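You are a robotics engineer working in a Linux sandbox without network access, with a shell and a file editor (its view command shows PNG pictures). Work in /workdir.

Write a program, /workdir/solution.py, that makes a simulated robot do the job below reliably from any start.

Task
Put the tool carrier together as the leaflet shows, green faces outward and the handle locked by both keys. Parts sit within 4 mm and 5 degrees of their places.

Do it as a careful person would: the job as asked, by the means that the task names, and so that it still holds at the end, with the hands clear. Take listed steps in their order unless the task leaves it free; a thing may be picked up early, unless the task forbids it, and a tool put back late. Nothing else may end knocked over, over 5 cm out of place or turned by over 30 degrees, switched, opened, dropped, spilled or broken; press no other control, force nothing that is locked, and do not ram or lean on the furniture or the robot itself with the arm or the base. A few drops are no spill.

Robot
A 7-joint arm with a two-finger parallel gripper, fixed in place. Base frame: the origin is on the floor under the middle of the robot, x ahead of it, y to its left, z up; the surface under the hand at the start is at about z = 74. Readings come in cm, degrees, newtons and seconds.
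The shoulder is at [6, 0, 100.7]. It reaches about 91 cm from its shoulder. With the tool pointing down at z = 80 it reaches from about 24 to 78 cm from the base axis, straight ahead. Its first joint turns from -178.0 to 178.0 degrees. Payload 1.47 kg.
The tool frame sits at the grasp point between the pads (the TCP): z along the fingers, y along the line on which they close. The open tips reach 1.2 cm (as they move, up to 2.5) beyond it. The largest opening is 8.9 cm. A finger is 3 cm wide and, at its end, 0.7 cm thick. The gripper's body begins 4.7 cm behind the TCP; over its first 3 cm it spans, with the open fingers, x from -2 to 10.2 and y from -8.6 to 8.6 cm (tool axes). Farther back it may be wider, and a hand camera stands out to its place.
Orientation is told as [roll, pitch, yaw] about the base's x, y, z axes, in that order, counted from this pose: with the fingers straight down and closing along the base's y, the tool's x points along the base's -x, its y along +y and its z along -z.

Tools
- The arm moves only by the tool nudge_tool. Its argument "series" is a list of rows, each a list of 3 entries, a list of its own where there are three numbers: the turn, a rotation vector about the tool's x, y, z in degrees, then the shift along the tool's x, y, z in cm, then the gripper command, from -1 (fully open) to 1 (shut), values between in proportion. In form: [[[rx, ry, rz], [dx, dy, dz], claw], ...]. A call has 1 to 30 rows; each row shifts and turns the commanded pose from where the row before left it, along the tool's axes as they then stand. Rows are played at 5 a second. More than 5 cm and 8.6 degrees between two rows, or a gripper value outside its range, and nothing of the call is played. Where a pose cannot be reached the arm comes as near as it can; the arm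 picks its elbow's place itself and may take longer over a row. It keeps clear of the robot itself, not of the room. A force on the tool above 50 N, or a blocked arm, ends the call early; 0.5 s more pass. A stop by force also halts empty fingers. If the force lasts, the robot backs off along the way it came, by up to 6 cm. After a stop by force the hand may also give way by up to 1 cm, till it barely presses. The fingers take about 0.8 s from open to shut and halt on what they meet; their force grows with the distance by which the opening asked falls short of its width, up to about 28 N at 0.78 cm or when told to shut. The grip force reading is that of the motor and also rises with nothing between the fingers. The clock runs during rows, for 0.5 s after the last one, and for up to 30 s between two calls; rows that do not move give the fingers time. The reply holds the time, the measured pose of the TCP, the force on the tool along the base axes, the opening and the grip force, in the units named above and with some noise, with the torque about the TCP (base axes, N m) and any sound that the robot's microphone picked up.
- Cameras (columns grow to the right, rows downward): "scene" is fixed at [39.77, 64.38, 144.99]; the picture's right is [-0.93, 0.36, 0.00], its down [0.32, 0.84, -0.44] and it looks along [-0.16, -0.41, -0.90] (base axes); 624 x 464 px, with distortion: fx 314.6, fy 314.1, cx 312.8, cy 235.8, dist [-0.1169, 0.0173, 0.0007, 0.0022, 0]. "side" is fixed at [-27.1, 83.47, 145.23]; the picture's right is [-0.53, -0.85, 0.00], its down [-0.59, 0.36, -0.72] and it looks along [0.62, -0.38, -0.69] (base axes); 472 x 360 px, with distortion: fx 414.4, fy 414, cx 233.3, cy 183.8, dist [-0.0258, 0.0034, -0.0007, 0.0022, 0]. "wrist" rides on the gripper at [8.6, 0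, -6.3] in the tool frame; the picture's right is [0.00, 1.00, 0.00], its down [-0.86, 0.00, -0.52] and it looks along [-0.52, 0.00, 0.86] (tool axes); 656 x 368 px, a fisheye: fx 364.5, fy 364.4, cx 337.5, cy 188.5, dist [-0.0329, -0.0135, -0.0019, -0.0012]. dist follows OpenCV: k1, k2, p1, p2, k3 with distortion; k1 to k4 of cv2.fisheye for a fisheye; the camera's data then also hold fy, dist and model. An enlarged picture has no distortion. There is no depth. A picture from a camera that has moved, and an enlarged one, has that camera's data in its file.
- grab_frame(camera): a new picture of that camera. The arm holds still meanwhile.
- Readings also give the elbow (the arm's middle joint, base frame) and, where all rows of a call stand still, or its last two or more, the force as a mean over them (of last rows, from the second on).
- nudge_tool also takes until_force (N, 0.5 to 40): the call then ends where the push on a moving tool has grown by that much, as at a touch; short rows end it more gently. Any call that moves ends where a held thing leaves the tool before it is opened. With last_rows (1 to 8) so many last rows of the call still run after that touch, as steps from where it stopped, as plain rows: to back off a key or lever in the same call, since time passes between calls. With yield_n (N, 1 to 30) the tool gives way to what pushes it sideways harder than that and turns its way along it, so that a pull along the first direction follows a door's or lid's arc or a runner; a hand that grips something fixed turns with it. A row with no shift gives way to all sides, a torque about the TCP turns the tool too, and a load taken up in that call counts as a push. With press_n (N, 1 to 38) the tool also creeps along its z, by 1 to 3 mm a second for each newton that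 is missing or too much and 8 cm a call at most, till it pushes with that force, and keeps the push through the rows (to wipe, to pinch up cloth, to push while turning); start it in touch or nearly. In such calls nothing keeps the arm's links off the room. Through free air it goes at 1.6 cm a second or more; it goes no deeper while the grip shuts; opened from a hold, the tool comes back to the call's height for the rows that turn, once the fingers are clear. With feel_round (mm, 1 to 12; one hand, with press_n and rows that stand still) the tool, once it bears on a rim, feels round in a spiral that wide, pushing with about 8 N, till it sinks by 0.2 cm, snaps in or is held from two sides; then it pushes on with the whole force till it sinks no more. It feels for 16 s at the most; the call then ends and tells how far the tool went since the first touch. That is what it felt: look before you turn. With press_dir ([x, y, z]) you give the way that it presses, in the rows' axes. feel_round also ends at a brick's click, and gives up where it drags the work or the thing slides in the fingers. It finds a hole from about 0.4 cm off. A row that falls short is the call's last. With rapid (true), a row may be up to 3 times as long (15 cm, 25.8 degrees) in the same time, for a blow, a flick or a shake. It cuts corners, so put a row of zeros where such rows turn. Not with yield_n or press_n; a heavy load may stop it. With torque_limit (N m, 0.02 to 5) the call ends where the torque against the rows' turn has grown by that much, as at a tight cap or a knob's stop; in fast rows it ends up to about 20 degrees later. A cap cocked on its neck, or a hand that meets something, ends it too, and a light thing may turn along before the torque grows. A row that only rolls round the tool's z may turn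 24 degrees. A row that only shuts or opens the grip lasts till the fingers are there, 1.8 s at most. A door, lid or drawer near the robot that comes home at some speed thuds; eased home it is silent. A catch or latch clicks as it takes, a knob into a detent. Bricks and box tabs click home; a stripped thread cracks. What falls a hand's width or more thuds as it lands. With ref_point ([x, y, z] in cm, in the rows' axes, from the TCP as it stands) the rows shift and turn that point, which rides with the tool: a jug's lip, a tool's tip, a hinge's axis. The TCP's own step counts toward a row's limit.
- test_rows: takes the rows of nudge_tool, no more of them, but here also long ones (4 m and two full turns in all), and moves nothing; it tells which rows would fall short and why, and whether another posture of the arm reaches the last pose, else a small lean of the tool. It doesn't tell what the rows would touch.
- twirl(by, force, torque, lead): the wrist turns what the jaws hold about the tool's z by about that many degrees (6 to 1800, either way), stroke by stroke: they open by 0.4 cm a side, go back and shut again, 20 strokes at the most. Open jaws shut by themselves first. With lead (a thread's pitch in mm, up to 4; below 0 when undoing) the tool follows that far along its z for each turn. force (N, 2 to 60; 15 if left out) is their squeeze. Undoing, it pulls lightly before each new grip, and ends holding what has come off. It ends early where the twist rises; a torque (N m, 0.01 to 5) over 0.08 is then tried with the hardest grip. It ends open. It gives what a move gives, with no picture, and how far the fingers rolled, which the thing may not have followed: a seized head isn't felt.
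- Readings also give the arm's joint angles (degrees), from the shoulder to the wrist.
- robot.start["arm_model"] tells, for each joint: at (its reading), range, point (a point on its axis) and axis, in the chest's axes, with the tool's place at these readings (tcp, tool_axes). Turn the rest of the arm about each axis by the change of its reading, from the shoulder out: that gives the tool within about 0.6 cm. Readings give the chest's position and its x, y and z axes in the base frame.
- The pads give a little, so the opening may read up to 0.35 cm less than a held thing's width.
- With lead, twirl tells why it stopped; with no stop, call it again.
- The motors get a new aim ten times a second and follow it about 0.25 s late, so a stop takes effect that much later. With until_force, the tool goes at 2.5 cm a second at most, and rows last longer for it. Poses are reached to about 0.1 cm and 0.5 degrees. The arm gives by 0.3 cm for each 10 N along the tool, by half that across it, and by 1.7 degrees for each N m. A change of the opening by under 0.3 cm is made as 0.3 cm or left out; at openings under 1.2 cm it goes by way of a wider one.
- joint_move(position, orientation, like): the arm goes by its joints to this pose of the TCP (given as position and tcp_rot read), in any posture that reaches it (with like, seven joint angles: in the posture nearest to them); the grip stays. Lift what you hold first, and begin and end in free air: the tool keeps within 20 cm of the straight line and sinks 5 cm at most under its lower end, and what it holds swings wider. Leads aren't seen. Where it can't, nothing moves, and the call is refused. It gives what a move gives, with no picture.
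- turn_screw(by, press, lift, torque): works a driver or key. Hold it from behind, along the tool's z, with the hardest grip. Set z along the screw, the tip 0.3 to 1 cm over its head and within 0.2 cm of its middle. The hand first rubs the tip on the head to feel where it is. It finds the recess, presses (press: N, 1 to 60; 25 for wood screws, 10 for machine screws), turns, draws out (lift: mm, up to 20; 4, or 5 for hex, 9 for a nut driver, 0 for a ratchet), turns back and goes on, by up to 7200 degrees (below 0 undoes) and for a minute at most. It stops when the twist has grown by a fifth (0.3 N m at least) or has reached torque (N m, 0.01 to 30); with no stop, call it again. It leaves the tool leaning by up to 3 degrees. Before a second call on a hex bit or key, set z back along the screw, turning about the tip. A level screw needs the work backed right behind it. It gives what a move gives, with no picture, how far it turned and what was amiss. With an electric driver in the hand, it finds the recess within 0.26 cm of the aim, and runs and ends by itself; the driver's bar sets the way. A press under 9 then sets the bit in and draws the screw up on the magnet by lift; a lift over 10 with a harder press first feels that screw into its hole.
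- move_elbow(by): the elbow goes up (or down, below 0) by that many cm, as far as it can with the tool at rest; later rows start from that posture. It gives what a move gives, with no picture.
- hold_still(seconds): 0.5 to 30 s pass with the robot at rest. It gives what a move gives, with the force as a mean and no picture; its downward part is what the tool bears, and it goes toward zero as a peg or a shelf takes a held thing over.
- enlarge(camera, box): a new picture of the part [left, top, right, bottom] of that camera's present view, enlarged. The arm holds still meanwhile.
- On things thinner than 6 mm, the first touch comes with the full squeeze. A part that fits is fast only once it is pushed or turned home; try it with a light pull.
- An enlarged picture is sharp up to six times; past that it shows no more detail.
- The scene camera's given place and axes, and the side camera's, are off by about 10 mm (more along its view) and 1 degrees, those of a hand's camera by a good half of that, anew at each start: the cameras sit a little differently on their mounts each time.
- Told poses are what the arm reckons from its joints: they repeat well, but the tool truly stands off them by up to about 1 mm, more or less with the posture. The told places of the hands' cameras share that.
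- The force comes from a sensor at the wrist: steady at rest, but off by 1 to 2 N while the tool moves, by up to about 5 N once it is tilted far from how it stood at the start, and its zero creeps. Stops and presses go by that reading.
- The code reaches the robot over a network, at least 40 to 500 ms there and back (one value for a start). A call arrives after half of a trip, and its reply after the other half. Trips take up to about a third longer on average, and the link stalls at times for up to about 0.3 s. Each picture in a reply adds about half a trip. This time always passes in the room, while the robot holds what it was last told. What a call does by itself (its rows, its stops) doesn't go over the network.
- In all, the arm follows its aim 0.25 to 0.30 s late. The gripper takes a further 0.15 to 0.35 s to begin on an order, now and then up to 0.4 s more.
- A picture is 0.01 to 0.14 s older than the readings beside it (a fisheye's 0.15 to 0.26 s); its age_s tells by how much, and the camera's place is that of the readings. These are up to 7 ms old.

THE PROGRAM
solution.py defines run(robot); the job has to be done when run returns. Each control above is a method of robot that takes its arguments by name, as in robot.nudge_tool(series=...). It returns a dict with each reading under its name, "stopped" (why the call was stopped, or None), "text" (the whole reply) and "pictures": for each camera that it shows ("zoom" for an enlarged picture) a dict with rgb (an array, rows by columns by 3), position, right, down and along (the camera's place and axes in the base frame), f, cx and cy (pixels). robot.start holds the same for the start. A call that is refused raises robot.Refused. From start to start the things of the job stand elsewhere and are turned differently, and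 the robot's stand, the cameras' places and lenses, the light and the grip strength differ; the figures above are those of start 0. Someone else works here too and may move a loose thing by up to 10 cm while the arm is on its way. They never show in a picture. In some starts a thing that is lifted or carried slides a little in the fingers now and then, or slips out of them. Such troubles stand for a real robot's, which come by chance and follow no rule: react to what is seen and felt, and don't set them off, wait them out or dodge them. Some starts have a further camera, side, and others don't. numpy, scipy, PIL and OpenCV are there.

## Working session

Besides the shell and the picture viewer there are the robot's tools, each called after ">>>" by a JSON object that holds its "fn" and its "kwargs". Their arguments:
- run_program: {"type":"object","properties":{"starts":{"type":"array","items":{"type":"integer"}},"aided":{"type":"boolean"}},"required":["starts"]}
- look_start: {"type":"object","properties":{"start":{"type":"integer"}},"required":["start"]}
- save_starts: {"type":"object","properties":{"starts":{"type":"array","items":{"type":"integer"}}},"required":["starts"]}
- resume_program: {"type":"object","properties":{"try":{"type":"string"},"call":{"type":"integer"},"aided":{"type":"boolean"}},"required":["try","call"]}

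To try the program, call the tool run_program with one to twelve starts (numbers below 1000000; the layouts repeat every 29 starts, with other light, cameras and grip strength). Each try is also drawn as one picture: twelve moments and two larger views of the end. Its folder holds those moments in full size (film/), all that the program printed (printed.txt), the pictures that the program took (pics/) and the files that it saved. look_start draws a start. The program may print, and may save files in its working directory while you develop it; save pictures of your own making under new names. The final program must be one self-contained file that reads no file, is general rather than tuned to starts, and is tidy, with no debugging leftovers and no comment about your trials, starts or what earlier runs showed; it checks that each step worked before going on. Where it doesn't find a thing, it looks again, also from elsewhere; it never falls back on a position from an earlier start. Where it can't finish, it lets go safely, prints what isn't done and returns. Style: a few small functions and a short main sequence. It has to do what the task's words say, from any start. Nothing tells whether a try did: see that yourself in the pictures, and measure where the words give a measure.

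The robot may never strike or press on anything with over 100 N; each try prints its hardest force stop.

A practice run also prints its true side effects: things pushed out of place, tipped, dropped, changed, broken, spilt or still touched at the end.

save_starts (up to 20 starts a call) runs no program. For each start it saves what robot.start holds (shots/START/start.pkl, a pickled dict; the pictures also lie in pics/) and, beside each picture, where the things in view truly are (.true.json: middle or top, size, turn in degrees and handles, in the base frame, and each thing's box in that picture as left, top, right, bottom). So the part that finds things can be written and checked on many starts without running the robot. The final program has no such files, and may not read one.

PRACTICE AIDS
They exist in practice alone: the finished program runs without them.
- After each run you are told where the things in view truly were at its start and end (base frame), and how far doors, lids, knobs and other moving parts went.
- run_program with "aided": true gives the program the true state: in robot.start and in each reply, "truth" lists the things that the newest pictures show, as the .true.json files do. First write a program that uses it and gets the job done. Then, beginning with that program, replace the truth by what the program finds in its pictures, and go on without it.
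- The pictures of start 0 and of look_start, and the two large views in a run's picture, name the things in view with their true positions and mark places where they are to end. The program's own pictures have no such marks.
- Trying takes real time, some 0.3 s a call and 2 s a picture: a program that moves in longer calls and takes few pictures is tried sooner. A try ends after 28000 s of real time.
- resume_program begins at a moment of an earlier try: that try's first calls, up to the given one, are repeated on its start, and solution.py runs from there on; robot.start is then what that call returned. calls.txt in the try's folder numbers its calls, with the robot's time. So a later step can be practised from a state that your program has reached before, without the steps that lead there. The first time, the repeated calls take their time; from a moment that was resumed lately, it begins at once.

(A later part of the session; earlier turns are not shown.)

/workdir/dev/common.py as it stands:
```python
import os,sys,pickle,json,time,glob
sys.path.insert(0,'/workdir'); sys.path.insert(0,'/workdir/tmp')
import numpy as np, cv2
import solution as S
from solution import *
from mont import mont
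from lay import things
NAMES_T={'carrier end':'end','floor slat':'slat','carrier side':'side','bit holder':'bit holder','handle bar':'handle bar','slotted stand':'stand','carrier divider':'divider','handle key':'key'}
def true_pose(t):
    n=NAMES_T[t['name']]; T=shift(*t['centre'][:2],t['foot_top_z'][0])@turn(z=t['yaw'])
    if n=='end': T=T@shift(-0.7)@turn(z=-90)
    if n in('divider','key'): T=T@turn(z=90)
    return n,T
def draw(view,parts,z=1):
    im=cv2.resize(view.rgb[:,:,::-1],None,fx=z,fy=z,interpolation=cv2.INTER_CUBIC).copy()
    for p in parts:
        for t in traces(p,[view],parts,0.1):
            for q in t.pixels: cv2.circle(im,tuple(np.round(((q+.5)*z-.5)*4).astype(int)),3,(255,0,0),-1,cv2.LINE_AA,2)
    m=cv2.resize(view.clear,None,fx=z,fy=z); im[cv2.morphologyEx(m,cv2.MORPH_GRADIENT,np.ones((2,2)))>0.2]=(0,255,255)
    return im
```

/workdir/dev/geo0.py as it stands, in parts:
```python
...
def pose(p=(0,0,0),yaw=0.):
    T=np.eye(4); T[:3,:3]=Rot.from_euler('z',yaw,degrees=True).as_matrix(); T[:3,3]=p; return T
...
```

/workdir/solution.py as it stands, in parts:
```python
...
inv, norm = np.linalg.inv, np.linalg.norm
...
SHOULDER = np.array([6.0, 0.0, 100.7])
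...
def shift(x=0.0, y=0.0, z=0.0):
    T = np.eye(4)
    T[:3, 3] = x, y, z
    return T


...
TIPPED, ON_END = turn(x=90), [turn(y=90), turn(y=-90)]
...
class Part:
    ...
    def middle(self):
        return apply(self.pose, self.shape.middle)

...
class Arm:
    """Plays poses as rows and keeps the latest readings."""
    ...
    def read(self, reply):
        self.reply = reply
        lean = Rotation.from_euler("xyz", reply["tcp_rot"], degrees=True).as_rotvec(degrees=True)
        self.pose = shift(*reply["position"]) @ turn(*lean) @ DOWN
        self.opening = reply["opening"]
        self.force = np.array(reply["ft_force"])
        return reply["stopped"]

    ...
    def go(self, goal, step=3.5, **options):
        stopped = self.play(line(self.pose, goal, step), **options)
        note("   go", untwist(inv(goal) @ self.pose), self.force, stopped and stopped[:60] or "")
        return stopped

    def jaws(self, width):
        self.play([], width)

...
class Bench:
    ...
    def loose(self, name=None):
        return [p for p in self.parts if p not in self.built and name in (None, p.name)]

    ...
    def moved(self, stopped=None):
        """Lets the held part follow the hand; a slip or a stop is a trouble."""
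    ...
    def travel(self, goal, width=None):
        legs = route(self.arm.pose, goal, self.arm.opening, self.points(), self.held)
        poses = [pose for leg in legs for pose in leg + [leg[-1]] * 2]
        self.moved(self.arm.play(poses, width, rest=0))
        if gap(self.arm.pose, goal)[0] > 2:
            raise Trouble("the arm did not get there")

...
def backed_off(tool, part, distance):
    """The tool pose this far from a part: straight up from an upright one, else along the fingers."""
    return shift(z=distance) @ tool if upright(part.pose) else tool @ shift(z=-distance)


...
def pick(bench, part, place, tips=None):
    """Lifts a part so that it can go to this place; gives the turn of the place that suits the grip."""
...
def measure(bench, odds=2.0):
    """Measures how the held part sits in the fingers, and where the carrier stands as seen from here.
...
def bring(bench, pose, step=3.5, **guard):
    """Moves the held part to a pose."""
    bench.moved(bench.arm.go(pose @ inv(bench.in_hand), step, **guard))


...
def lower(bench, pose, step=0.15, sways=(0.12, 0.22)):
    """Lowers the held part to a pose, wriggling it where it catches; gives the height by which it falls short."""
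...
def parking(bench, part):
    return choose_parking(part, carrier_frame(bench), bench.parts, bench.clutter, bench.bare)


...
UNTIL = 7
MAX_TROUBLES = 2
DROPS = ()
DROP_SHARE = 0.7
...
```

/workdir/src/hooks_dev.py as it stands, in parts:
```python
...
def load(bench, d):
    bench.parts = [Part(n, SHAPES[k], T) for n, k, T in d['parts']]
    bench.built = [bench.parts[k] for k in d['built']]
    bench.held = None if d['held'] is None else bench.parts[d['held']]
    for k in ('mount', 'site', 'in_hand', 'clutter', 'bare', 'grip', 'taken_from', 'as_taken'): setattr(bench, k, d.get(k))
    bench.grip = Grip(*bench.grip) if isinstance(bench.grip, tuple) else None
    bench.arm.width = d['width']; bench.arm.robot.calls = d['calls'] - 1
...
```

```bash
cd /workdir; sed -n 300,560p src/60_work.py; cat dev/ed.py dev/ld.py dev/lg.sh dev/snap.py
```

```text
def easiest(bench, step, tips=None):
    return min(bench.loose(STEPS[step][0]), key=lambda p: best_grip(p, seat(bench, step), bench.points(p), tips).cost)


def park(bench, part):
    place = parking(bench, part)
    set_down(bench, place @ pick(bench, part, place))


def clear_site(bench):
    """Moves aside the parts that lie where the carrier is to stand."""
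    for part in in_the_way(carrier_frame(bench), bench.loose()):
        park(bench, part)


def stand_fallen_up(bench):
    """Turns fallen parts upright again. A key cannot stand; it is turned on its way to the bar."""
    for part in bench.loose():
        for _ in range(4):
            if not upright(part.pose) and part.shape is not KEY:
                park(bench, part)


def stand_end(bench, step):
    """Stands an end at the site, the second one a little wide to let the slats in."""
    part = bench.loose("end")[0]
    if step == 0:
        part, bench.site = choose_site(bench.parts, bench.clutter, bench.bare)
    clear_site(bench)
    place = seat(bench, step) @ shift(y=-ROOM * step)
    pick(bench, part, place)
    set_down(bench, place)
    bench.built.append(part)


def push_slat(bench, side):
    """Pushes an outer slat in, with the shut fingers, where it leaves a side no room."""
    arm = bench.arm
    for limit in (4.6, 4.7):
        frame = carrier_frame(bench)
        edge = np.max(side * apply(inv(frame), clouds(bench.built[2:5]))[:, 1])
        note("push_slat", edge)
        if edge < limit:
            return
        inward = shift(*-1.47 * side * frame[:3, 1])
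        options = [frame @ shift(0, 6.6 * side, 2.1 + tip_depth(0)) @ flip @ DOWN @ shift(x)
                   for flip in (SAME, REVERSED) for x in (0, -1, -2, -3)]
        tool = min(options, key=lambda T: strain(T, 0, bench.points(), 1.0) + strain(inward @ T, 0, clouds(bench.built[:2]), 1.0))
        bench.travel(shift(z=8) @ tool, 0)
        bench.moved(arm.go(tool, 0.5, until_force=5))
        arm.go(inward @ tool, 0.15, until_force=5)
        bench.moved(arm.play(line(arm.pose, tool, 0.7) + line(tool, shift(z=8) @ tool)))
        inspect(bench)


def true_end(bench, room, tolerance):
    """Shifts the second end until it stands square with the first and at the right distance."""
    arm, (first, second) = bench.arm, bench.built[:2]
    for _ in range(4):
        place = first.pose @ inv(STEPS[0][1]) @ STEPS[1][1] @ shift(y=-room)
        off = untwist(inv(place) @ second.pose)
        note("true_end", off)
        if abs(off[0]) < 1.5 * tolerance and abs(off[1]) + 0.08 * abs(off[5]) < tolerance:
            return
        grip = best_grip(second, place, bench.points(second))
        bench.travel(shift(z=5) @ second.pose @ grip.pose, grip.opening)
        bench.moved(arm.go(shift(z=1) @ second.pose @ grip.pose, 1.5))
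        bench.moved(arm.go(second.pose @ grip.pose, 0.5))
        grasp(bench, second, grip)
        bench.held = None
        arm.go(shift(z=0.15) @ place @ inv(bench.in_hand), 0.1)
        arm.go(shift(z=-0.05) @ place @ inv(bench.in_hand), 0.15, until_force=3)
        bench.held, second.pose = second, place
        let_go(bench, 3)
        inspect(bench)
    raise Trouble("the ends do not stand square")


# Per part, above its seat: the heights of two looks, the last just clear of its guides, and the height where they have it.
STAGES = {SLAT: (16.0, 2.2, 1.3), SIDE: (9.0, 3.5, 2.1), DIVIDER: (6.0, 4.15, 3.0), HOLDER: (3.0, 1.4, 0.5), KEY: (6.5, 3.4, 2.6)}


def insert(bench, step, flip, aside, above, odds):
    """Brings the held part down towards its seat, looking twice on the way; tells whether its guides have it."""
    high, low, guided = STAGES[bench.held.shape]
    past_end = shift(*0.3 * (bench.held.shape is KEY) * unit(STEPS[step][1][0, 3] * carrier_frame(bench)[:3, 0]))
    bench.travel(shift(z=high) @ aside @ seat(bench, step) @ flip @ inv(bench.in_hand))
    measure(bench, odds)
    place = past_end @ aside @ seat(bench, step) @ flip
    bring(bench, shift(z=high - 0.5) @ place)
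    if lower(bench, shift(z=low + 0.8) @ place, 0.5, sways=()) > 0.8:
        return False
    measure(bench, odds)
    place = aside @ seat(bench, step) @ flip
    bring(bench, shift(z=low + 0.4) @ place)
    bring(bench, shift(z=low) @ place)
    sways = () if bench.held.shape is SLAT else (0.12, 0.22, 0.35)
    return lower(bench, shift(z=above or -0.06) @ place, 0.15 if low > 2 else 0.08, sways) < guided


def press_home(bench, part):
    """Presses on the top of a part that was let go above its seat."""
    arm, grip = bench.arm, best_grip(part, part.pose, bench.points(part))
    tool = shift(z=part.shape.size[2] - GRIPS[part.shape][1] - 0.1) @ part.pose @ grip.pose
    bench.travel(shift(z=4.5) @ tool, 0)
    arm.go(tool, 0.3, until_force=8)
    bench.moved(arm.go(shift(z=4.5) @ tool, 1.0))


def drop_in(bench, step):
    """Lowers a slat, side, divider, bit holder or key into its seat; an outer slat comes down wide and is moved in."""
    name, place = STEPS[step]
    outward = np.sign(place[1, 3]) * (name == "slat") * carrier_frame(bench)[:3, 1]
    tips, above = (0.75, 0.8) if outward.any() else (None, 0.0)
    part = easiest(bench, step, tips)
    if not upright(part.pose) and best_grip(part, seat(bench, step), bench.points(part)).cost > 10:
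        park(bench, part)
    flip = pick(bench, part, shift(z=above) @ seat(bench, step), tips)
    for odds in (2.0, 1.05):
        if insert(bench, step, flip, shift(*0.45 * outward), above, odds):
            break
        withdraw(bench)
    else:
        raise Trouble(f"the {name} did not go in")
    if outward.any():
        bring(bench, shift(z=bench.held.pose[2, 3] - seat(bench, step)[2, 3]) @ seat(bench, step) @ flip, 0.1)
    short = part.pose[2, 3] - seat(bench, step)[2, 3]
    part.pose = seat(bench, step) @ flip
    bench.built.append(part)
    let_go(bench, 3)
    if short > 0.25 and name != "slat":
        press_home(bench, part)


# Offsets of the bar's tip, sideways and upwards, that are tried in turn where it catches.
TIP_OFFSETS = ((0, 0), (0, 0.15), (0, -0.15), (0, 0.3), (0, -0.3))
# How far the bar is from its place when it enters the first hole, and the second.
MOUTHS = 22.0, 3.4


def slide_bar(bench, back, length, aside, gently):
    """Shifts the held bar aside and slides it on by this length; tells whether something holds it back."""
    arm, before = bench.arm, bench.arm.force
    aim = shift(*aside - back * (aside @ back + 0.12 * np.sign(length))) @ arm.aim
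    goal = shift(*-back * (length + (aim - arm.pose)[:3, 3] @ back)) @ aim
    stopped = arm.play([aim] + line(aim, goal, 0.1 if gently else 0.3), rest=3, until_force=2.2 if gently else 5)
    bench.moved()
    note("  slide", length, aside, "force", (arm.force - before) @ back, arm.force - before, bench.arm.reply["torque"], bool(stopped))
    return bool(stopped) or (arm.force - before) @ back > 1.2


def wobble_bar(bench, back, length):
    """Eases the held bar on by this length while its tip wanders round in the mouth of a hole."""
    pivot = shift(*bench.held.middle() + 6 * back) @ turn(z=heading(back))
    moves = [twist([-length * t, 0, 0, 0, 0.9 * np.sin(6 * np.pi * t), 0.9 * np.sin(8 * np.pi * t)]) for t in np.arange(1, 28) / 27]
    stopped = bench.arm.play([pivot @ move @ inv(pivot) @ bench.arm.pose for move in moves], rest=3, until_force=7)
    bench.moved()
    note("  wobble", length, bench.arm.force, bool(stopped))


def line_up(bench, home, short, offset, push):
    """Points the held bar along its way, about the first hole once it is in that; gives the shift that is left over."""
    bar, tail, (y, z) = bench.held, np.sign(bench.grip.pose[0, 3]), offset
    if short > MOUTHS[0] - 0.45:
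        spot = np.array([-12 * tail, 0, 1.1])
        goal = apply(home, spot + [tail * short, y, z])
    else:
        spot = np.array([tail * (BALANCE - short), 0, 1.1])
        goal = bar.point(*spot) + np.clip(0.04 * push, -0.2, 0.2)
        home = home @ turn(0, 6 * z * tail, -6 * y * tail)
    if short > MOUTHS[1] and max(norm(goal - bar.point(*spot)) / 0.15, gap(home, bar.pose)[1] / 0.45) > 1:
        bring(bench, shift(*goal - apply(home, spot)) @ home, 0.4, rest=3)
    return np.clip(goal - bar.point(*spot), -0.15, 0.15)


def feed_bar(bench, mouth, stops):
    """Slides the held bar from stop to stop; where it catches at the mouth of a hole, it is drawn back and tried aside."""
    arm, bar, tail = bench.arm, bench.held, np.sign(bench.grip.pose[0, 3])
    caught, catches, free = False, 0, arm.force
    for _ in range(24):
        measure(bench)
        home = seat(bench, len(bench.built))
        home = home @ (SAME if home[:3, 0] @ bar.pose[:3, 0] > 0 else REVERSED)
        back, short = tail * home[:3, 0], tail * (inv(home) @ bar.pose)[0, 3]
        if abs(short - stops[-1]) < 0.12:
            bar.pose = home @ shift(tail * short, 0, -0.04)
            return
        if caught and -0.45 < short - mouth < 1.25:
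            catches += 1
            if catches == 2 * len(TIP_OFFSETS):
                break
            if catches % 2:
                wobble_bar(bench, back, short - mouth + 1)
                continue
            slide_bar(bench, back, short - mouth - 1.3, np.zeros(3), False)
            short = mouth + 1.3
        stop = next((stop for stop in stops if stop < short - 0.3), stops[-1])
        note("  bar", short, stop, caught, catches, arm.force - free)
        aside = line_up(bench, home, short, TIP_OFFSETS[catches // 2], arm.force - free)
        free = arm.force if short > MOUTHS[0] else free
        caught = slide_bar(bench, back, tail * (inv(home) @ bar.pose)[0, 3] - stop, aside, short > mouth > stop)
    raise Trouble("the handle bar catches in a hole")


def thread_bar(bench, step):
    """Feeds the bar into the first end until it balances there, then takes it by its tail and feeds it home."""
    bar = easiest(bench, step)
    if bar.pose[2, 3] < seat(bench, step)[2, 3] - 1:
        flip = pick(bench, bar, seat(bench, step))
        bench.travel(seat(bench, step) @ flip @ shift(np.sign(bench.grip.pose[0, 3]) * SLIDE) @ inv(bench.in_hand))
        feed_bar(bench, MOUTHS[0], (21.3, 15.0, BALANCE))
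        bench.grip = bench.grip._replace(pose=by_tail(bench.grip.pose), opening=3.8, lean=0)
        let_go(bench, 2)
    take(bench, bar, bench.grip)
    feed_bar(bench, MOUTHS[1], (4.7, 2.7, 1.3, 0.0))
    bench.built.append(bar)
    let_go(bench, 3)


def do_step(bench, step):
    """Does one step of the leaflet and checks it."""
    name = STEPS[step][0]
    if len(bench.loose(name)) < 1 + (step == 0):
        raise Trouble(f"the {name} was not found")
    stand_fallen_up(bench)
    if step == 2:
        true_end(bench, ROOM, 0.2)
    if step == 5:
        true_end(bench, 0.0, 0.13)
    if name == "side":
        push_slat(bench, np.sign(STEPS[step][1][1, 3]))
    if 1 < step < 7:
        clear_site(bench)
    {"end": stand_end, "handle bar": thread_bar}.get(name, drop_in)(bench, step)
    inspect(bench)


PATIENCE = 12


def assemble(bench):
    """Goes through the leaflet; after a trouble it frees the hand, takes stock anew and carries on."""
    for attempt in range(PATIENCE):
        try:
            take_stock(bench, attempt)
            while len(bench.built) < len(STEPS):
                save(bench)  # dev
                do_step(bench, len(bench.built))
            return
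        except Trouble as trouble:
            print(f"Step {len(bench.built) + 1}: {trouble}.")
            troubled(bench, trouble)  # dev
            free_hand(bench)


def run(robot):
    bench = Bench(robot)
    assemble(bench)
    missing = [name for name, _ in STEPS[len(bench.built):]]
    print("Not done: " + ", ".join(missing) if missing else "The tool carrier is together and its handle is locked.")
def edit(p, *pairs):
    p='/workdir/src/'+p; s=open(p).read()
    for a,b in pairs:
        assert s.count(a)>=1, (p,a)
        s=s.replace(a,b)
    open(p,'w').write(s)
def between(p,a,b,new):
    p='/workdir/src/'+p; s=open(p).read(); i=s.index(a); j=s.index(b,i) if b else len(s); open(p,'w').write(s[:i]+new+s[j:])
import sys,pickle; sys.path.insert(0,'/workdir')
from solution import *
import solution as S
class Dummy: pass
def bench_from(path):
    d=pickle.load(open(path,'rb'))
    b=Bench.__new__(Bench); b.arm=Dummy(); b.arm.robot=Dummy(); S.load(b,d); b.arm.pose=d['tool']; b.arm.opening=d['width']
    if b.clutter is None: b.clutter=np.zeros((0,3))
    return b,d
def unpack(p,mount):
    T=p['told']; rgb=cv2.imdecode(p['jpg'],1)
    return View(dict(rgb=rgb,f=p['f'],cx=p['c'][0],cy=p['c'][1],position=T[:3,3],right=T[:3,0],down=T[:3,1],along=T[:3,2]),p['opening'],mount)
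np.set_printoptions(precision=2,suppress=True,linewidth=150)
#!/bin/bash
# lg.sh run from to [extra exclude]
sed -n "/$2/,/$3/p" /workdir/runs/$1/log.txt | grep -v "   go\|STOP.*changed by\|   also\|refit end\|confirm\|detect\|elbow${4:+\\|$4}" | sed 's/  */ /g; s/\[ /[/g; s/-0\. /0 /g; s/ 0\. / 0 /g;s/\([^0-9]\)0\./\1./g' | cut -c1-150
from common import *
def unpack(d,mount):
    T=d['told']
    return View(dict(rgb=cv2.imdecode(d['jpg'],1),f=d['f'],cx=d['c'][0],cy=d['c'][1],right=T[:3,0],down=T[:3,1],along=T[:3,2],position=T[:3,3]),d['opening'],mount)
def mkparts(d): return [Part(n,SHAPES[k],T) for n,k,T in d['parts']]
def load_snap(run,k):
    d=pickle.load(open(f'/workdir/runs/{run}/snap{k:03d}.pkl','rb'))
    return d,unpack(d,d['mount']),mkparts(d)
if __name__=='__main__':
    ims=[]
    for k in map(int,sys.argv[2:]):
        d,v,parts=load_snap(sys.argv[1],abs(k)); v=v if k>0 else unpack(d['other'],d['mount']); im=draw(v,parts); cv2.putText(im,str(k),(5,25),0,1,(0,0,255),2); ims.append(im)
    mont(ims,min(3,len(ims)),'../tmp/m.png')
def back(v,pose,px,axis,val):
    T=inv(pose)@v.pose; r=T[:3,:3]@np.r_[(np.array(px)-v.centre)/v.focus,1]; o=T[:3,3]
    return o+r*(val-o[axis])/r[axis]
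def profile(v,pose,y,z,xs):
    """colour steps along the part's x at given y,z"""
    P=apply(pose,np.c_[xs,np.full(len(xs),y),np.full(len(xs),z)])
    c=sum(sample(v.smooth,v.pixels(P+d*pose[:3,1])) for d in (-.1,0,.1))/3
    g=norm(np.gradient(c,axis=0),axis=1); k=np.where((g==ndimage.maximum_filter1d(g,7))&(g>0.25*np.percentile(g,98)))[0]
    return [(round(float(xs[i]),2),round(float(g[i]),2)) for i in k]
```

```bash
cd /workdir; cat dev/calls.py; grep -n "" runs/032_start1/log.txt | grep -A32 "pick side" | head -70 | cut -c1-200; tail -5 runs/032_start1/calls.txt; ls runs/032_start1
```

```text
from common import *
log=pickle.load(open('../runs/%s/calls.pkl'%sys.argv[1],'rb')); a0,a1=map(int,sys.argv[2:4])
for i,(k,a,r) in enumerate(log):
    if a0<=i+1<=a1 and k!='enlarge': print(i+1,k[:5],len(a.get('series',[])),r['position'],np.round(r['tcp_rot']).astype(int),r['opening'],r['ft_force'],np.round(r['joint angles']).astype(int),(r['stopped'] or '')[:40])
29:pick side 0.15 [0.36 1.98 3.2 ] [0. 1. 0.] [1. 0. 0.] 8.40 0 [ 34.69  58.4   76.53 -22.72 -21.23 -50.73] [ 32.99  58.52  85.76  58.32 -29.78  18.38]
30:  sight side 0.93 [ 0.03  0.01 -0.02 -0.    0.04 -0.01] #2
31:   go [-0.04 -0.02 -0.07 -0.03 -0.21 -0.06] [-0.4 -0.3 -0.1] 
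32:   go [ 0.03 -0.02 -0.03 -0.03 -0.21 -0.06] [-0.6  0.3  0. ] 
33:  grip 6.39 6.40 [0.1 0.6 0.9]
34:   go [-0.04 -0.    0.01  0.02  0.1   0.06] [-0.2  0.2 -1.2] 
35:   refit side 4 8 4 8 [ 0.    0.   -0.   -0.    0.01 -0.  ] 
36:   refit end 4 8 4 8 [-0.01 -0.02 -0.    0.    0.   -0.02] 
37:  measure 0.94 [-0.02 -0.02 -0.01 -0.   -0.   -0.01] carrier [ 0.08  0.03 -0.    0.    0.    0.05] #3
38:   truth carrier side [-0.01  0.05  0.06] tilt 90 z [0.06 0.05]
39:   go [-0.03  0.02 -0.   -0.15  0.2  -0.07] [ 0.   0.3 -1.2] 
40:   go [-0.01  0.02 -0.02 -0.15  0.2  -0.07] [-0.2 -0.2 -1. ] 
41:   STOP 262 stopped in row 8: the force on the tool changed by as much as was asked; the commanded pos
42:   go [-0.02  0.02 -0.11 -0.05  0.1  -0.07] [0.  0.1 0.5] stopped in row 8: the force on the tool changed by as much a
43:  lower [ 0.1   0.05 -0.03  0.09  0.   -0.1 ] [0.  0.1 0.5]
44:   go [-0.05  0.07  0.    0.    0.   -0.  ] [-0.2  0.  -0.5] 
45:   go [-0.05 -0.04  0.    0.    0.1   0.  ] [-0.4  0.  -0.4] 
46:parking 0.46 20
47:pick side 0.00 [0.69 0.   6.48] [1. 0. 0.] [0. 0. 1.] 3.20 0 [ 33.02  54.68  86.09 148.28 -23.66 -38.28] [ 31.65  56.9   80.48 -30.35 -22.74 -38.83]
48:  sight side 0.01 [-0.    0.12  0.39 -0.13 -0.    0.  ] #4
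49:TROUBLE 6 the side is not where it was
50:== state T1 call 267 time 607.10 cpu 25
51:   go [-0.04  0.02  0.04 -0.1   0.    0.  ] [-0.6 -0.2 -0.5] 
52:   go [ 0.02 -0.04  0.02 -0.17  0.   -0.07] [-0.6  0.3 -0.6] 
53:   elbow [89.2, 10.7, -2.5, 92.2, 1.1, 46.2, -0.6]
54:   elbow [12.1, 10.4, -5.6, 92.8, 1.4, 45.7, -0.7]
55:   elbow [-30.6, 12.0, -25.3, 91.8, 8.1, 46.6, -5.0]
56:   elbow [53.3, -2.6, 11.3, 94.6, -13.6, 87.5, 88.2]
57:tour 2 call 306
58:  confirm divider 0.80
59:  confirm divider 0.68
60:  confirm key 0.71
61:  confirm key 0.72
62:  confirm handle bar 0.78
63:  confirm bit holder 0.83
64:  confirm side 0.01
65:detect side [0. 0. 1.] [(0.19), (0.06), (0.16), (0.04), (0.16), (0.15), (0.1), (0.19), (0.08), (0.07), (0.05)]
66:detect side [0. 1. 0.] [(0.44), (0.34), (0.26), (0.28), (0.23), (0.3), (0.31), (0.33), (0.19), (0.24), (0.25)]
67:detect side [-0. -1. -0.] [(0.18), (0.17), (0.04), (0.04), (0.03), (0.04), (0.03), (0.09), (0.03), (0.04), (0.04)]
68:mount [-0.39 -0.49  0.35  0.24 -0.2  -0.28] 13
69:   elbow [-17.8, 31.6, -5.6, 67.0, -2.5, 73.4, 34.1]
70:   refit end 4 8 4 8 [-0.01  0.    0.   -0.   -0.   -0.  ] 
71:   refit side 4.72 9.00 4.40 8.40 [ 0.    0.   -0.02  0.01 -0.07 -0.  ] 
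72:   also end 0.82 moved [-0.04 -0.17  0.    0.05 -0.   -0.25] off [ 0.   -0.07  0.    0.03 -0.02  0.82]
73:   also end 0.79 moved [ 0.05  0.06  0.01  0.01  0.   -0.41] off [ 0.   -0.07 -0.   -0.22  0.02  0.56]
74:   also slat 0.78 moved [ 0.2  -0.04  0.    0.    0.01 -0.16] off [-0.03 -0.07  0.01 -0.01 -0.03 -0.29]
75:   also slat 0.66 moved [0.11 0.01 0.   0.   0.01 0.36] off [ 0.03 -0.03  0.   -0.01 -0.02 -0.42]
76:   also slat 0.78 moved [ 0.05  0.01  0.    0.    0.01 -0.03] off [ 0.12  0.01  0.   -0.01 -0.02 -0.15]
77:  inspect side 0.87 moved [-0.15  0.02 -0.   -0.04 -0.01  0.  ] off [ 0.07 -0.03  0.01 -0.09 -0.02 -0.06] #5
78:== state 6 call 311 time 711.60 cpu 40
79:TROUBLE 6 the side was not found
308 705.7 s nudge_tool
309 707.2 s joint_move
310 707.3 s enlarge
311 711.6 s nudge_tool
312 711.9 s enlarge
calls.pkl
calls.txt
film
film.png
log.txt
pics
printed.txt
snap001.pkl
snap002.pkl
snap003.pkl
snap004.pkl
snap005.pkl
solution.py
state6.pkl
stateT1.pkl
stateT2.pkl
tour1.pkl
tour2.pkl
```

```bash
cd /workdir; python3 - <<'E'
import pickle,numpy as np
log=pickle.load(open('runs/032_start1/calls.pkl','rb'))
print(len(log))
for i,(k,a,r) in enumerate(log):
    if 45<=i<=57:
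        t=[x for x in r.get('truth',[]) if 'side' in x['name']]
        print(i,k,len(a.get('series',[])),r.get('position'),r.get('tcp_rot'),r.get('opening'),r.get('ft_force'),r.get('torque'),r.get('time'),r['text'][-100:] if 'ear' in r['text'] else '')
        if t: print('    ',t)
E
sed -n 255,268p runs/032_start1/calls.txt
```

```text
102
45 nudge_tool 10 [53.98, 33.23, 76.58] [0.1, 54.8, -167.9] 8.44 [-0.6, 0.3, 0.0] [-0.05, -0.04, -0.06] 578.9 
     [{'name': 'carrier side', 'centre': [67.9, -25.7, 77.2], 'size': [22.8, 1.2, 6.4], 'yaw': 49.0, 'tilt': 0, 'foot_top_z': [74.0, 80.4]}, {'name': 'carrier side', 'centre': [54.4, 33.3, 74.6], 'size': [22.8, 1.2, 6.4], 'yaw': -168.0, 'tilt': 90, 'foot_top_z': [74.0, 75.2]}]
46 nudge_tool 1 [53.98, 33.23, 76.61] [-0.3, 55.0, -168.3] 6.39 [0.1, 0.6, 0.9] [-0.07, 0.07, -0.01] 580.8 
     [{'name': 'carrier side', 'centre': [67.9, -25.7, 77.2], 'size': [22.8, 1.2, 6.4], 'yaw': 49.0, 'tilt': 0, 'foot_top_z': [74.0, 80.4]}, {'name': 'carrier side', 'centre': [54.4, 33.3, 74.6], 'size': [22.8, 1.2, 6.4], 'yaw': -168.0, 'tilt': 90, 'foot_top_z': [74.0, 75.2]}]
47 nudge_tool 5 [53.97, 33.23, 79.07] [-0.4, 55.1, -168.4] 6.39 [-0.2, 0.2, -1.2] [-0.03, -0.07, -0.04] 582.5 
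     [{'name': 'carrier side', 'centre': [67.9, -25.7, 77.2], 'size': [22.8, 1.2, 6.4], 'yaw': 49.0, 'tilt': 0, 'foot_top_z': [74.0, 80.4]}, {'name': 'carrier side', 'centre': [54.4, 33.3, 77.1], 'size': [22.8, 1.2, 6.4], 'yaw': -168.0, 'tilt': 90, 'foot_top_z': [76.5, 77.8]}]
48 nudge_tool 26 [55.12, 31.92, 88.23] [0.1, -34.8, -88.6] 6.39 [-0.3, 0.1, -1.0] [-0.04, -0.02, 0.02] 588.3 
     [{'name': 'carrier side', 'centre': [67.9, -25.7, 77.2], 'size': [22.8, 1.2, 6.4], 'yaw': 49.0, 'tilt': 0, 'foot_top_z': [74.0, 80.4]}, {'name': 'carrier side', 'centre': [55.2, 29.9, 87.9], 'size': [22.8, 1.2, 6.4], 'yaw': -125.0, 'tilt': 90, 'foot_top_z': [76.5, 99.3]}]
49 enlarge 0 None None None None None None 
     [{'name': 'carrier side', 'centre': [67.9, -25.7, 77.2], 'size': [22.8, 1.2, 6.4], 'yaw': 49.0, 'tilt': 0, 'foot_top_z': [74.0, 80.4]}, {'name': 'carrier side', 'centre': [55.2, 29.9, 87.9], 'size': [22.8, 1.2, 6.4], 'yaw': -124.0, 'tilt': 90, 'foot_top_z': [76.5, 99.3]}]
50 nudge_tool 3 [55.13, 31.89, 87.3] [0.1, -34.8, -88.6] 6.39 [0.0, 0.3, -1.2] [-0.07, 0.01, 0.0] 590.0 
     [{'name': 'carrier side', 'centre': [67.9, -25.7, 77.2], 'size': [22.8, 1.2, 6.4], 'yaw': 49.0, 'tilt': 0, 'foot_top_z': [74.0, 80.4]}, {'name': 'carrier side', 'centre': [55.2, 29.9, 86.9], 'size': [22.8, 1.2, 6.4], 'yaw': -128.0, 'tilt': 90, 'foot_top_z': [75.5, 98.3]}]
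51 nudge_tool 2 [55.13, 31.91, 86.6] [0.1, -34.8, -88.6] 6.39 [-0.2, -0.2, -1.0] [-0.01, 0.0, 0.01] 591.0 
     [{'name': 'carrier side', 'centre': [67.9, -25.7, 77.2], 'size': [22.8, 1.2, 6.4], 'yaw': 49.0, 'tilt': 0, 'foot_top_z': [74.0, 80.4]}, {'name': 'carrier side', 'centre': [55.2, 29.9, 86.2], 'size': [22.8, 1.2, 6.4], 'yaw': -128.0, 'tilt': 90, 'foot_top_z': [74.8, 97.6]}]
52 nudge_tool 8 [55.13, 31.96, 85.78] [0.0, -34.9, -88.6] 6.39 [0.0, 0.1, 0.5] [-0.05, 0.04, 0.01] 593.5 
     [{'name': 'carrier side', 'centre': [67.9, -25.7, 77.2], 'size': [22.8, 1.2, 6.4], 'yaw': 49.0, 'tilt': 0, 'foot_top_z': [74.0, 80.4]}, {'name': 'carrier side', 'centre': [55.2, 29.9, 85.4], 'size': [22.8, 1.2, 6.4], 'yaw': -123.0, 'tilt': 90, 'foot_top_z': [74.0, 96.8]}]
53 nudge_tool 1 [55.13, 31.96, 85.77] [0.0, -34.9, -88.6] 7.64 [0.1, 0.1, -0.2] [-0.04, 0.02, -0.01] 594.8 
     [{'name': 'carrier side', 'centre': [67.9, -25.7, 77.2], 'size': [22.8, 1.2, 6.4], 'yaw': 49.0, 'tilt': 0, 'foot_top_z': [74.0, 80.4]}, {'name': 'carrier side', 'centre': [55.2, 29.3, 85.4], 'size': [22.8, 1.2, 6.4], 'yaw': -89.0, 'tilt': 90, 'foot_top_z': [74.0, 96.8]}]
54 nudge_tool 3 [55.17, 33.06, 87.44] [0.0, -34.9, -88.6] 7.64 [-0.2, 0.0, -0.5] [-0.06, -0.02, 0.0] 596.0 
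     [{'name': 'carrier side', 'centre': [67.9, -25.7, 77.2], 'size': [22.8, 1.2, 6.4], 'yaw': 49.0, 'tilt': 0, 'foot_top_z': [74.0, 80.4]}, {'name': 'carrier side', 'centre': [55.8, 16.7, 76.7], 'size': [22.8, 1.2, 6.4], 'yaw': -87.0, 'tilt': 92, 'foot_top_z': [74.0, 79.4]}]
55 nudge_tool 3 [55.09, 34.73, 89.93] [0.0, -34.8, -88.6] 7.64 [-0.4, 0.0, -0.4] [-0.05, -0.04, 0.02] 597.2 
     [{'name': 'carrier side', 'centre': [67.9, -25.7, 77.2], 'size': [22.8, 1.2, 6.4], 'yaw': 49.0, 'tilt': 0, 'foot_top_z': [74.0, 80.4]}, {'name': 'carrier side', 'centre': [55.8, 16.7, 76.7], 'size': [22.8, 1.2, 6.4], 'yaw': -87.0, 'tilt': 92, 'foot_top_z': [74.0, 79.4]}]
56 nudge_tool 26 [45.81, 29.62, 92.03] [0.3, -44.8, 1.1] 3.2 [-0.3, 0.0, 0.0] [-0.01, -0.01, 0.0] 607.1 
     [{'name': 'carrier side', 'centre': [67.9, -25.7, 77.2], 'size': [22.8, 1.2, 6.4], 'yaw': 49.0, 'tilt': 0, 'foot_top_z': [74.0, 80.4]}, {'name': 'carrier side', 'centre': [55.8, 16.7, 76.7], 'size': [22.8, 1.2, 6.4], 'yaw': -87.0, 'tilt': 92, 'foot_top_z': [74.0, 79.4]}]
57 enlarge 0 None None None None None None 
     [{'name': 'carrier side', 'centre': [67.9, -25.7, 77.2], 'size': [22.8, 1.2, 6.4], 'yaw': 49.0, 'tilt': 0, 'foot_top_z': [74.0, 80.4]}, {'name': 'carrier side', 'centre': [55.8, 16.7, 76.7], 'size': [22.8, 1.2, 6.4], 'yaw': -87.0, 'tilt': 92, 'foot_top_z': [74.0, 79.4]}]
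255 576.2 s nudge_tool
256 578.9 s nudge_tool
257 580.8 s nudge_tool
258 582.5 s nudge_tool
259 588.3 s nudge_tool
260 588.4 s enlarge
261 590.0 s nudge_tool
262 591.0 s nudge_tool
263 593.5 s nudge_tool
264 594.8 s nudge_tool
265 596.0 s nudge_tool
266 597.2 s nudge_tool
267 607.1 s nudge_tool
268 607.2 s enlarge
```

```bash
cd /workdir; cat > dev/exp.sh <<'E'
#!/bin/bash
# exp.sh file : solution = sources + experiment
cd /workdir/src; cat [0-9]*.py $1 > /workdir/solution.py; python3 -m py_compile /workdir/solution.py
E
chmod +x dev/exp.sh; cat > tmp/e1.py <<'E'

def run(robot):
    arm = Arm(robot); arm.width = 0
    def say(tag):
        t = [x for x in arm.reply['truth'] if 'side' in x['name'] and x['centre'][1] > 0][0]
        print(tag, arm.reply['time'], arm.reply['position'], arm.opening, arm.reply['ft_force'], t['centre'], t['foot_top_z'])
    arm.read(robot.hold_still(seconds=1)); say('hang')
    goal = shift(z=85.84 - arm.pose[2, 3]) @ arm.pose
    arm.go(goal, 0.15, rest=4); say('down')
    arm.read(robot.hold_still(seconds=1)); say('still')
    for w in (6.0, 6.32, 6.65):
        arm.jaws(w); say(w)
        arm.read(robot.hold_still(seconds=0.5)); say('still')
    for k in range(3):
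        arm.read(robot.hold_still(seconds=0.5)); say('still')
E
dev/exp.sh /workdir/tmp/e1.py
```

```text
(no output)
```

>>> {"fn": "resume_program", "kwargs": {"try": "032_start1", "call": 262, "aided": true}}

```text
start 1: the program crashed; ended at 598 s after 1 calls; force stops 0; side effects: tt side1 on the floor; picture: runs/033_start1/film.png
truly, at the start (base frame, cm): carrier end middle [54.0, 8.3, 81.5], turned -97.0 degrees; carrier end middle [64.9, -11.1, 81.5], turned 151.0 degrees; floor slat middle [50.4, -26.5, 74.7], turned 1.0 degrees; floor slat middle [47.1, -37.1, 74.7], turned -167.0 degrees; floor slat middle [49.0, -12.3, 74.7], turned -12.0 degrees; carrier side middle [57.1, 24.3, 77.2], turned 3.0 degrees; carrier divider middle [38.7, 7.4, 76.4], turned 0.0 degrees; handle key middle [38.7, -1.4, 77.3], turned 0.0 degrees; carrier side middle [55.0, 30.0, 77.2], turned -177.0 degrees; carrier divider middle [43.5, 7.3, 76.4], turned 0.0 degrees; handle key middle [43.5, -1.5, 77.3], turned 0.0 degrees; bit holder middle [60.4, 2.3, 74.8], turned 171.0 degrees; handle bar middle [54.0, 18.4, 75.1], turned -6.0 degrees; slotted stand middle [41.1, 5.0, 74.9], turned -90.0 degrees
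truly, at the end (base frame, cm): carrier end middle [58.2, -28.8, 81.5], turned 50.0 degrees; carrier end middle [69.6, -15.9, 81.5], turned -130.0 degrees; floor slat middle [63.8, -22.3, 75.9], turned -131.0 degrees; floor slat middle [66.1, -24.3, 75.9], turned 49.0 degrees; floor slat middle [61.5, -20.4, 75.9], turned 49.0 degrees; carrier side middle [67.9, -25.7, 77.2], turned 49.0 degrees; carrier divider middle [38.7, 7.4, 76.4], turned 0.0 degrees; handle key middle [38.7, -1.4, 77.3], turned 0.0 degrees; carrier side middle [21.6, -36.4, 0.6], turned -65.0 degrees; carrier divider middle [43.5, 7.3, 76.4], turned 0.0 degrees; handle key middle [43.5, -1.5, 77.3], turned 0.0 degrees; bit holder middle [60.4, 2.3, 74.8], turned 171.0 degrees; handle bar middle [54.0, 18.4, 75.1], turned -6.0 degrees; slotted stand middle [41.1, 5.0, 74.9], turned -90.0 degrees; carrier leaflet middle [85.5, 4.5, 87.3], turned -85.0 degrees
Traceback (most recent call last):
  File "solution.py", line 1656, in run
    arm.read(robot.hold_still(seconds=1)); say('hang')
                                           ~~~^^^^^^^^
  File "solution.py", line 1654, in say
    t = [x for x in arm.reply['truth'] if 'side' in x['name'] and x['centre'][1] > 0][0]
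        ~~~~~~~~~~~~~~~~~~~~~~~~~~~~~~~~~~~~~~~~~~~~~~~~~~~~~~~~~~~~~~~~~~~~~~~~~~~~~^^^
IndexError: list index out of range
```

```bash
cd /workdir; cat > dev/exp.sh <<'E'
#!/bin/bash
# exp.sh file : solution = sources + dev hooks + experiment(bench)
cd /workdir/src; (cat [0-9]*.py; echo "RESUME = None; UNTIL = 99; MAX_TROUBLES = 9; DROPS = (); DROP_SHARE = 0.7"; cat hooks_dev.py; cat <<'X'

def true_of(bench, part):
    t = min((t for t in bench.arm.robot.truth if part.name.split()[-1] in t['name']), key=lambda t: norm(part.middle() - t['centre']))
    return np.array(t['centre']), t['tilt'], t['yaw'], t['foot_top_z']
def begin(bench, path):
    load(bench, pickle.load(open('/workdir/runs/' + path, 'rb'))); bench.arm.robot.calls = 0
def assemble(bench): experiment(bench)
X
cat $1) > /workdir/solution.py; python3 -m py_compile /workdir/solution.py
E
ls runs/029_start14/state*; cat > tmp/e1.py <<'E'

def experiment(bench):
    begin(bench, '029_start14/state0.pkl'); arm = bench.arm
    global next_rests
    next_rests = lambda part: [(0, T) for T in ON_END]
    for name in ('divider', 'side'):
        part = min(bench.loose(name), key=lambda p: norm(p.middle() - SHOULDER))
        place = parking(bench, part)
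        pick(bench, part, place)
        bench.moved(arm.go(shift(z=3) @ arm.pose))
        bench.travel(shift(z=2.5) @ place @ inv(bench.in_hand))
        measure(bench)
        bring(bench, shift(z=0.8) @ place)
        lower(bench, shift(z=-0.1) @ place, sways=())
        print(name, 'down', true_of(bench, part), arm.force)
        for extra in (0.6, 1.5, 2.5):
            arm.jaws(bench.grip.thickness + extra); print(extra, true_of(bench, part))
            for k in range(2):
                arm.read(arm.robot.hold_still(seconds=2)); print(' still', true_of(bench, part))
        bench.held.pose = place; bench.held = None
        arm.go(backed_off(arm.pose, part, 6), 0.7); print('away', true_of(bench, part))
        arm.read(arm.robot.hold_still(seconds=10)); print(' still', true_of(bench, part))
E
dev/exp.sh /workdir/tmp/e1.py
```

```text
runs/029_start14/state0.pkl
runs/029_start14/state1.pkl
runs/029_start14/state10.pkl
runs/029_start14/state11.pkl
runs/029_start14/state12.pkl
runs/029_start14/state2.pkl
runs/029_start14/state3.pkl
runs/029_start14/state4.pkl
runs/029_start14/state5.pkl
runs/029_start14/state6.pkl
runs/029_start14/state7.pkl
runs/029_start14/state8.pkl
runs/029_start14/state9.pkl
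```

>>> {"fn": "run_program", "kwargs": {"starts": [14], "aided": true}}

```text
start 14: the program ran to its end; ended at 0 s after 0 calls; force stops 0; side effects: none; picture: runs/034_start14/film.png
truly, at the start (base frame, cm): carrier end middle [38.7, 56.7, 81.5], turned -65.0 degrees; carrier end middle [65.0, 24.8, 81.5], turned -132.0 degrees; floor slat middle [57.2, 9.8, 74.7], turned 70.0 degrees; floor slat middle [56.3, 37.2, 74.7], turned 42.0 degrees; floor slat middle [49.5, 18.6, 74.7], turned 65.0 degrees; carrier side middle [25.2, 57.8, 77.2], turned 53.0 degrees; carrier divider middle [33.5, 30.3, 76.4], turned 74.0 degrees; handle key middle [42.0, 27.9, 77.3], turned 74.0 degrees; carrier side middle [21.9, 63.2, 77.2], turned -126.0 degrees; carrier divider middle [34.8, 34.9, 76.4], turned 74.0 degrees; handle key middle [43.3, 32.6, 77.3], turned 74.0 degrees; bit holder middle [49.4, 53.3, 74.8], turned 21.0 degrees; handle bar middle [16.9, 66.1, 75.1], turned 43.0 degrees; slotted stand middle [36.5, 32.0, 74.9], turned -16.0 degrees; walnut rail middle [68.0, 5.1, 74.9], turned 44.0 degrees
truly, at the end (base frame, cm): carrier end middle [38.7, 56.7, 81.5], turned -65.0 degrees; carrier end middle [65.0, 24.8, 81.5], turned -132.0 degrees; floor slat middle [57.2, 9.8, 74.7], turned 70.0 degrees; floor slat middle [56.3, 37.2, 74.7], turned 42.0 degrees; floor slat middle [49.5, 18.6, 74.7], turned 65.0 degrees; carrier side middle [25.2, 57.8, 77.2], turned 53.0 degrees; carrier divider middle [33.5, 30.3, 76.4], turned 74.0 degrees; handle key middle [42.0, 27.9, 77.3], turned 74.0 degrees; carrier side middle [21.9, 63.2, 77.2], turned -126.0 degrees; carrier divider middle [34.8, 34.9, 76.4], turned 74.0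 degrees; handle key middle [43.3, 32.6, 77.3], turned 74.0 degrees; bit holder middle [49.4, 53.3, 74.8], turned 21.0 degrees; handle bar middle [16.9, 66.1, 75.1], turned 43.0 degrees; slotted stand middle [36.5, 32.0, 74.9], turned -16.0 degrees; walnut rail middle [68.0, 5.1, 74.9], turned 44.0 degrees
ion.py", line 56, in apply
    return points @ T[:3, :3].T + T[:3, 3]
                    ~^^^^^^^^
TypeError: 'NoneType' object is not subscriptable
```

```bash
cd /workdir; sed -i "s/bench.arm.robot.calls = 0$/bench.arm.robot.calls = 0\n    if bench.site is None: bench.site = shift(z=TABLE)/" dev/exp.sh; dev/exp.sh /workdir/tmp/e1.py; tail -32 solution.py | head -12
```

```text
        note(traceback.format_exc()[-900:]); print(LOG[-1][-150:])
    flush(); pickle.dump(robot.log, open('calls.pkl', 'wb'))

def true_of(bench, part):
    t = min((t for t in bench.arm.robot.truth if part.name.split()[-1] in t['name']), key=lambda t: norm(part.middle() - t['centre']))
    return np.array(t['centre']), t['tilt'], t['yaw'], t['foot_top_z']
def begin(bench, path):
    load(bench, pickle.load(open('/workdir/runs/' + path, 'rb'))); bench.arm.robot.calls = 0
    if bench.site is None: bench.site = shift(z=TABLE)
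def assemble(bench): experiment(bench)

def experiment(bench):
```

>>> {"fn": "run_program", "kwargs": {"starts": [14], "aided": true}}

```text
start 14: the program ran to its end; ended at 83 s after 31 calls; force stops 0; side effects: none; picture: runs/035_start14/film.png
truly, at the start (base frame, cm): carrier end middle [38.7, 56.7, 81.5], turned -65.0 degrees; carrier end middle [65.0, 24.8, 81.5], turned -132.0 degrees; floor slat middle [57.2, 9.8, 74.7], turned 70.0 degrees; floor slat middle [56.3, 37.2, 74.7], turned 42.0 degrees; floor slat middle [49.5, 18.6, 74.7], turned 65.0 degrees; carrier side middle [25.2, 57.8, 77.2], turned 53.0 degrees; carrier divider middle [33.5, 30.3, 76.4], turned 74.0 degrees; handle key middle [42.0, 27.9, 77.3], turned 74.0 degrees; carrier side middle [21.9, 63.2, 77.2], turned -126.0 degrees; carrier divider middle [34.8, 34.9, 76.4], turned 74.0 degrees; handle key middle [43.3, 32.6, 77.3], turned 74.0 degrees; bit holder middle [49.4, 53.3, 74.8], turned 21.0 degrees; handle bar middle [16.9, 66.1, 75.1], turned 43.0 degrees; slotted stand middle [36.5, 32.0, 74.9], turned -16.0 degrees; walnut rail middle [68.0, 5.1, 74.9], turned 44.0 degrees
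truly, at the end (base frame, cm): carrier end middle [38.7, 56.7, 81.5], turned -65.0 degrees; carrier end middle [65.0, 24.8, 81.5], turned -132.0 degrees; floor slat middle [57.2, 9.8, 74.7], turned 70.0 degrees; floor slat middle [56.3, 37.2, 74.7], turned 42.0 degrees; floor slat middle [49.5, 18.6, 74.7], turned 65.0 degrees; carrier side middle [23.6, 59.0, 74.7], turned 49.0 degrees; carrier divider middle [37.9, 44.4, 79.0], turned -105.0 degrees; handle key middle [42.0, 27.9, 77.3], turned 74.0 degrees; carrier side middle [19.4, 65.0, 76.2], turned -129.0 degrees; carrier divider middle [34.8, 34.9, 76.4], turned 74.0 degrees; handle key middle [43.3, 32.6, 77.3], turned 74.0 degrees; bit holder middle [49.4, 53.3, 74.8], turned 21.0 degrees; handle bar middle [16.9, 66.1, 75.1], turned 43.0 degrees; slotted stand middle [36.5, 32.0, 74.9], turned -16.0 degrees; carrier leaflet middle [65.4, 63.7, 87.3], turned -46.0 degrees
divider down (array([37.8, 44.4, 79. ]), 90, -105.0, [74.0, 84.0]) [ 0.7 -0.6  0.1]
0.6 (array([37.9, 44.4, 79. ]), 90, -105.0, [74.0, 84.0])
 still (array([37.9, 44.4, 79. ]), 90, -105.0, [74.0, 84.0])
 still (array([37.9, 44.4, 79. ]), 90, -105.0, [74.0, 84.0])
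1.5 (array([37.9, 44.4, 79. ]), 90, -105.0, [74.0, 84.0])
 still (array([37.9, 44.4, 79. ]), 90, -105.0, [74.0, 84.0])
 still (array([37.9, 44.4, 79. ]), 90, -105.0, [74.0, 84.0])
2.5 (array([37.9, 44.4, 79. ]), 90, -105.0, [74.0, 84.0])
 still (array([37.9, 44.4, 79. ]), 90, -105.0, [74.0, 84.0])
 still (array([37.9, 44.4, 79. ]), 90, -105.0, [74.0, 84.0])
away (array([37.9, 44.4, 79. ]), 90, -105.0, [74.0, 84.0])
 still (array([37.9, 44.4, 79. ]), 90, -105.0, [74.0, 84.0])
ion.py", line 1126, in moved
    raise Trouble(f"the {part.name} slipped out of the fingers")
<run_path>.Trouble: the side slipped out of the fingers
```

```bash
cd /workdir; cut -c1-220 runs/035_start14/log.txt | sed -n 18,40p; python3 - <<'E'
import pickle,numpy as np
log=pickle.load(open('runs/035_start14/calls.pkl','rb'))
for i,(k,a,r) in enumerate(log):
    if i>=24:
        t=[x for x in r.get('truth',[]) if 'side' in x['name']]
        print(i,k,len(a.get('series',[])),r.get('position'),r.get('tcp_rot'),r.get('opening'),r.get('ft_force'),r.get('time'),r.get('stopped'))
        if t: print('    ',[(x['centre'],x['tilt']) for x in t])
E
```

```text
  sight side 0.65 [-0.01 -0.09 -0.   -0.    0.   -0.22] #3
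   go [ 0.   -0.01  0.06 -0.14 -0.2   0.06] [1.2 1.  0.3] 
   go [-0.05  0.04 -0.02 -0.14 -0.2   0.06] [1.7 1.2 0.3] 
  grip 1.21 1.20 [1.8 1.  0.3]
   go [ 0.01 -0.07 -0.01  0.   -0.    0.  ] [ 1.3  1.  -0.8] 
   STOP 31 stopped in row 2: the held thing left the tool; the commanded pose is now the measured one
   go [ 0.02  0.02  0.01  0.   -0.    0.  ] [1.5 0.9 0.4] stopped in row 2: the held thing left the tool; the commande
Traceback (most recent call last):
  File "solution.py", line 1735, in run
    try: real_run(robot)
         ~~~~~~~~^^^^^^^
  File "solution.py", line 1647, in run
    assemble(bench)
    ~~~~~~~~^^^^^^^
  File "solution.py", line 1747, in assemble
    def assemble(bench): experiment(bench)
                         ~~~~~~~~~~^^^^^^^
  File "solution.py", line 1757, in experiment
    bench.moved(arm.go(shift(z=3) @ arm.pose))
    ~~~~~~~~~~~^^^^^^^^^^^^^^^^^^^^^^^^^^^^^^^
  File "solution.py", line 1126, in moved
    raise Trouble(f"the {part.name} slipped out of the fingers")
<run_path>.Trouble: the side slipped out of the fingers
24 nudge_tool 16 [24.75, 57.29, 88.18] [0.2, -45.2, 53.1] 3.32 [1.1, 0.9, 0.3] 75.1 None
     [([25.2, 57.8, 77.2], 0), ([21.9, 63.2, 77.2], 0)]
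25 enlarge 0 None None None None None None
     [([25.2, 57.8, 77.2], 0), ([21.9, 63.2, 77.2], 0)]
26 nudge_tool 4 [24.81, 57.25, 83.68] [0.2, -45.2, 53.1] 3.32 [1.2, 1.0, 0.3] 76.8 None
     [([25.2, 57.8, 77.2], 0), ([21.9, 63.2, 77.2], 0)]
27 nudge_tool 8 [24.76, 57.26, 80.51] [0.2, -45.2, 53.1] 3.32 [1.7, 1.2, 0.3] 79.0 None
     [([25.2, 57.8, 77.2], 0), ([21.9, 63.2, 77.2], 0)]
28 nudge_tool 1 [24.78, 57.26, 80.52] [0.2, -45.2, 53.1] 1.21 [1.8, 1.0, 0.3] 80.5 None
     [([25.2, 57.8, 77.2], 0), ([21.9, 63.2, 77.2], 0)]
29 nudge_tool 5 [24.83, 57.21, 83.02] [0.2, -45.2, 53.1] 1.21 [1.3, 1.0, -0.8] 82.2 None
     [([25.2, 57.8, 77.9], 0), ([21.9, 63.2, 77.2], 0)]
30 nudge_tool 2 [24.81, 57.21, 86.0] [0.2, -45.2, 53.1] 0.0 [1.5, 0.9, 0.4] 83.4 stopped in row 2: the held thing left the tool; the commanded pose is now the measured one
     [([23.6, 59.0, 74.7], 90), ([19.4, 65.0, 76.2], 70)]
```

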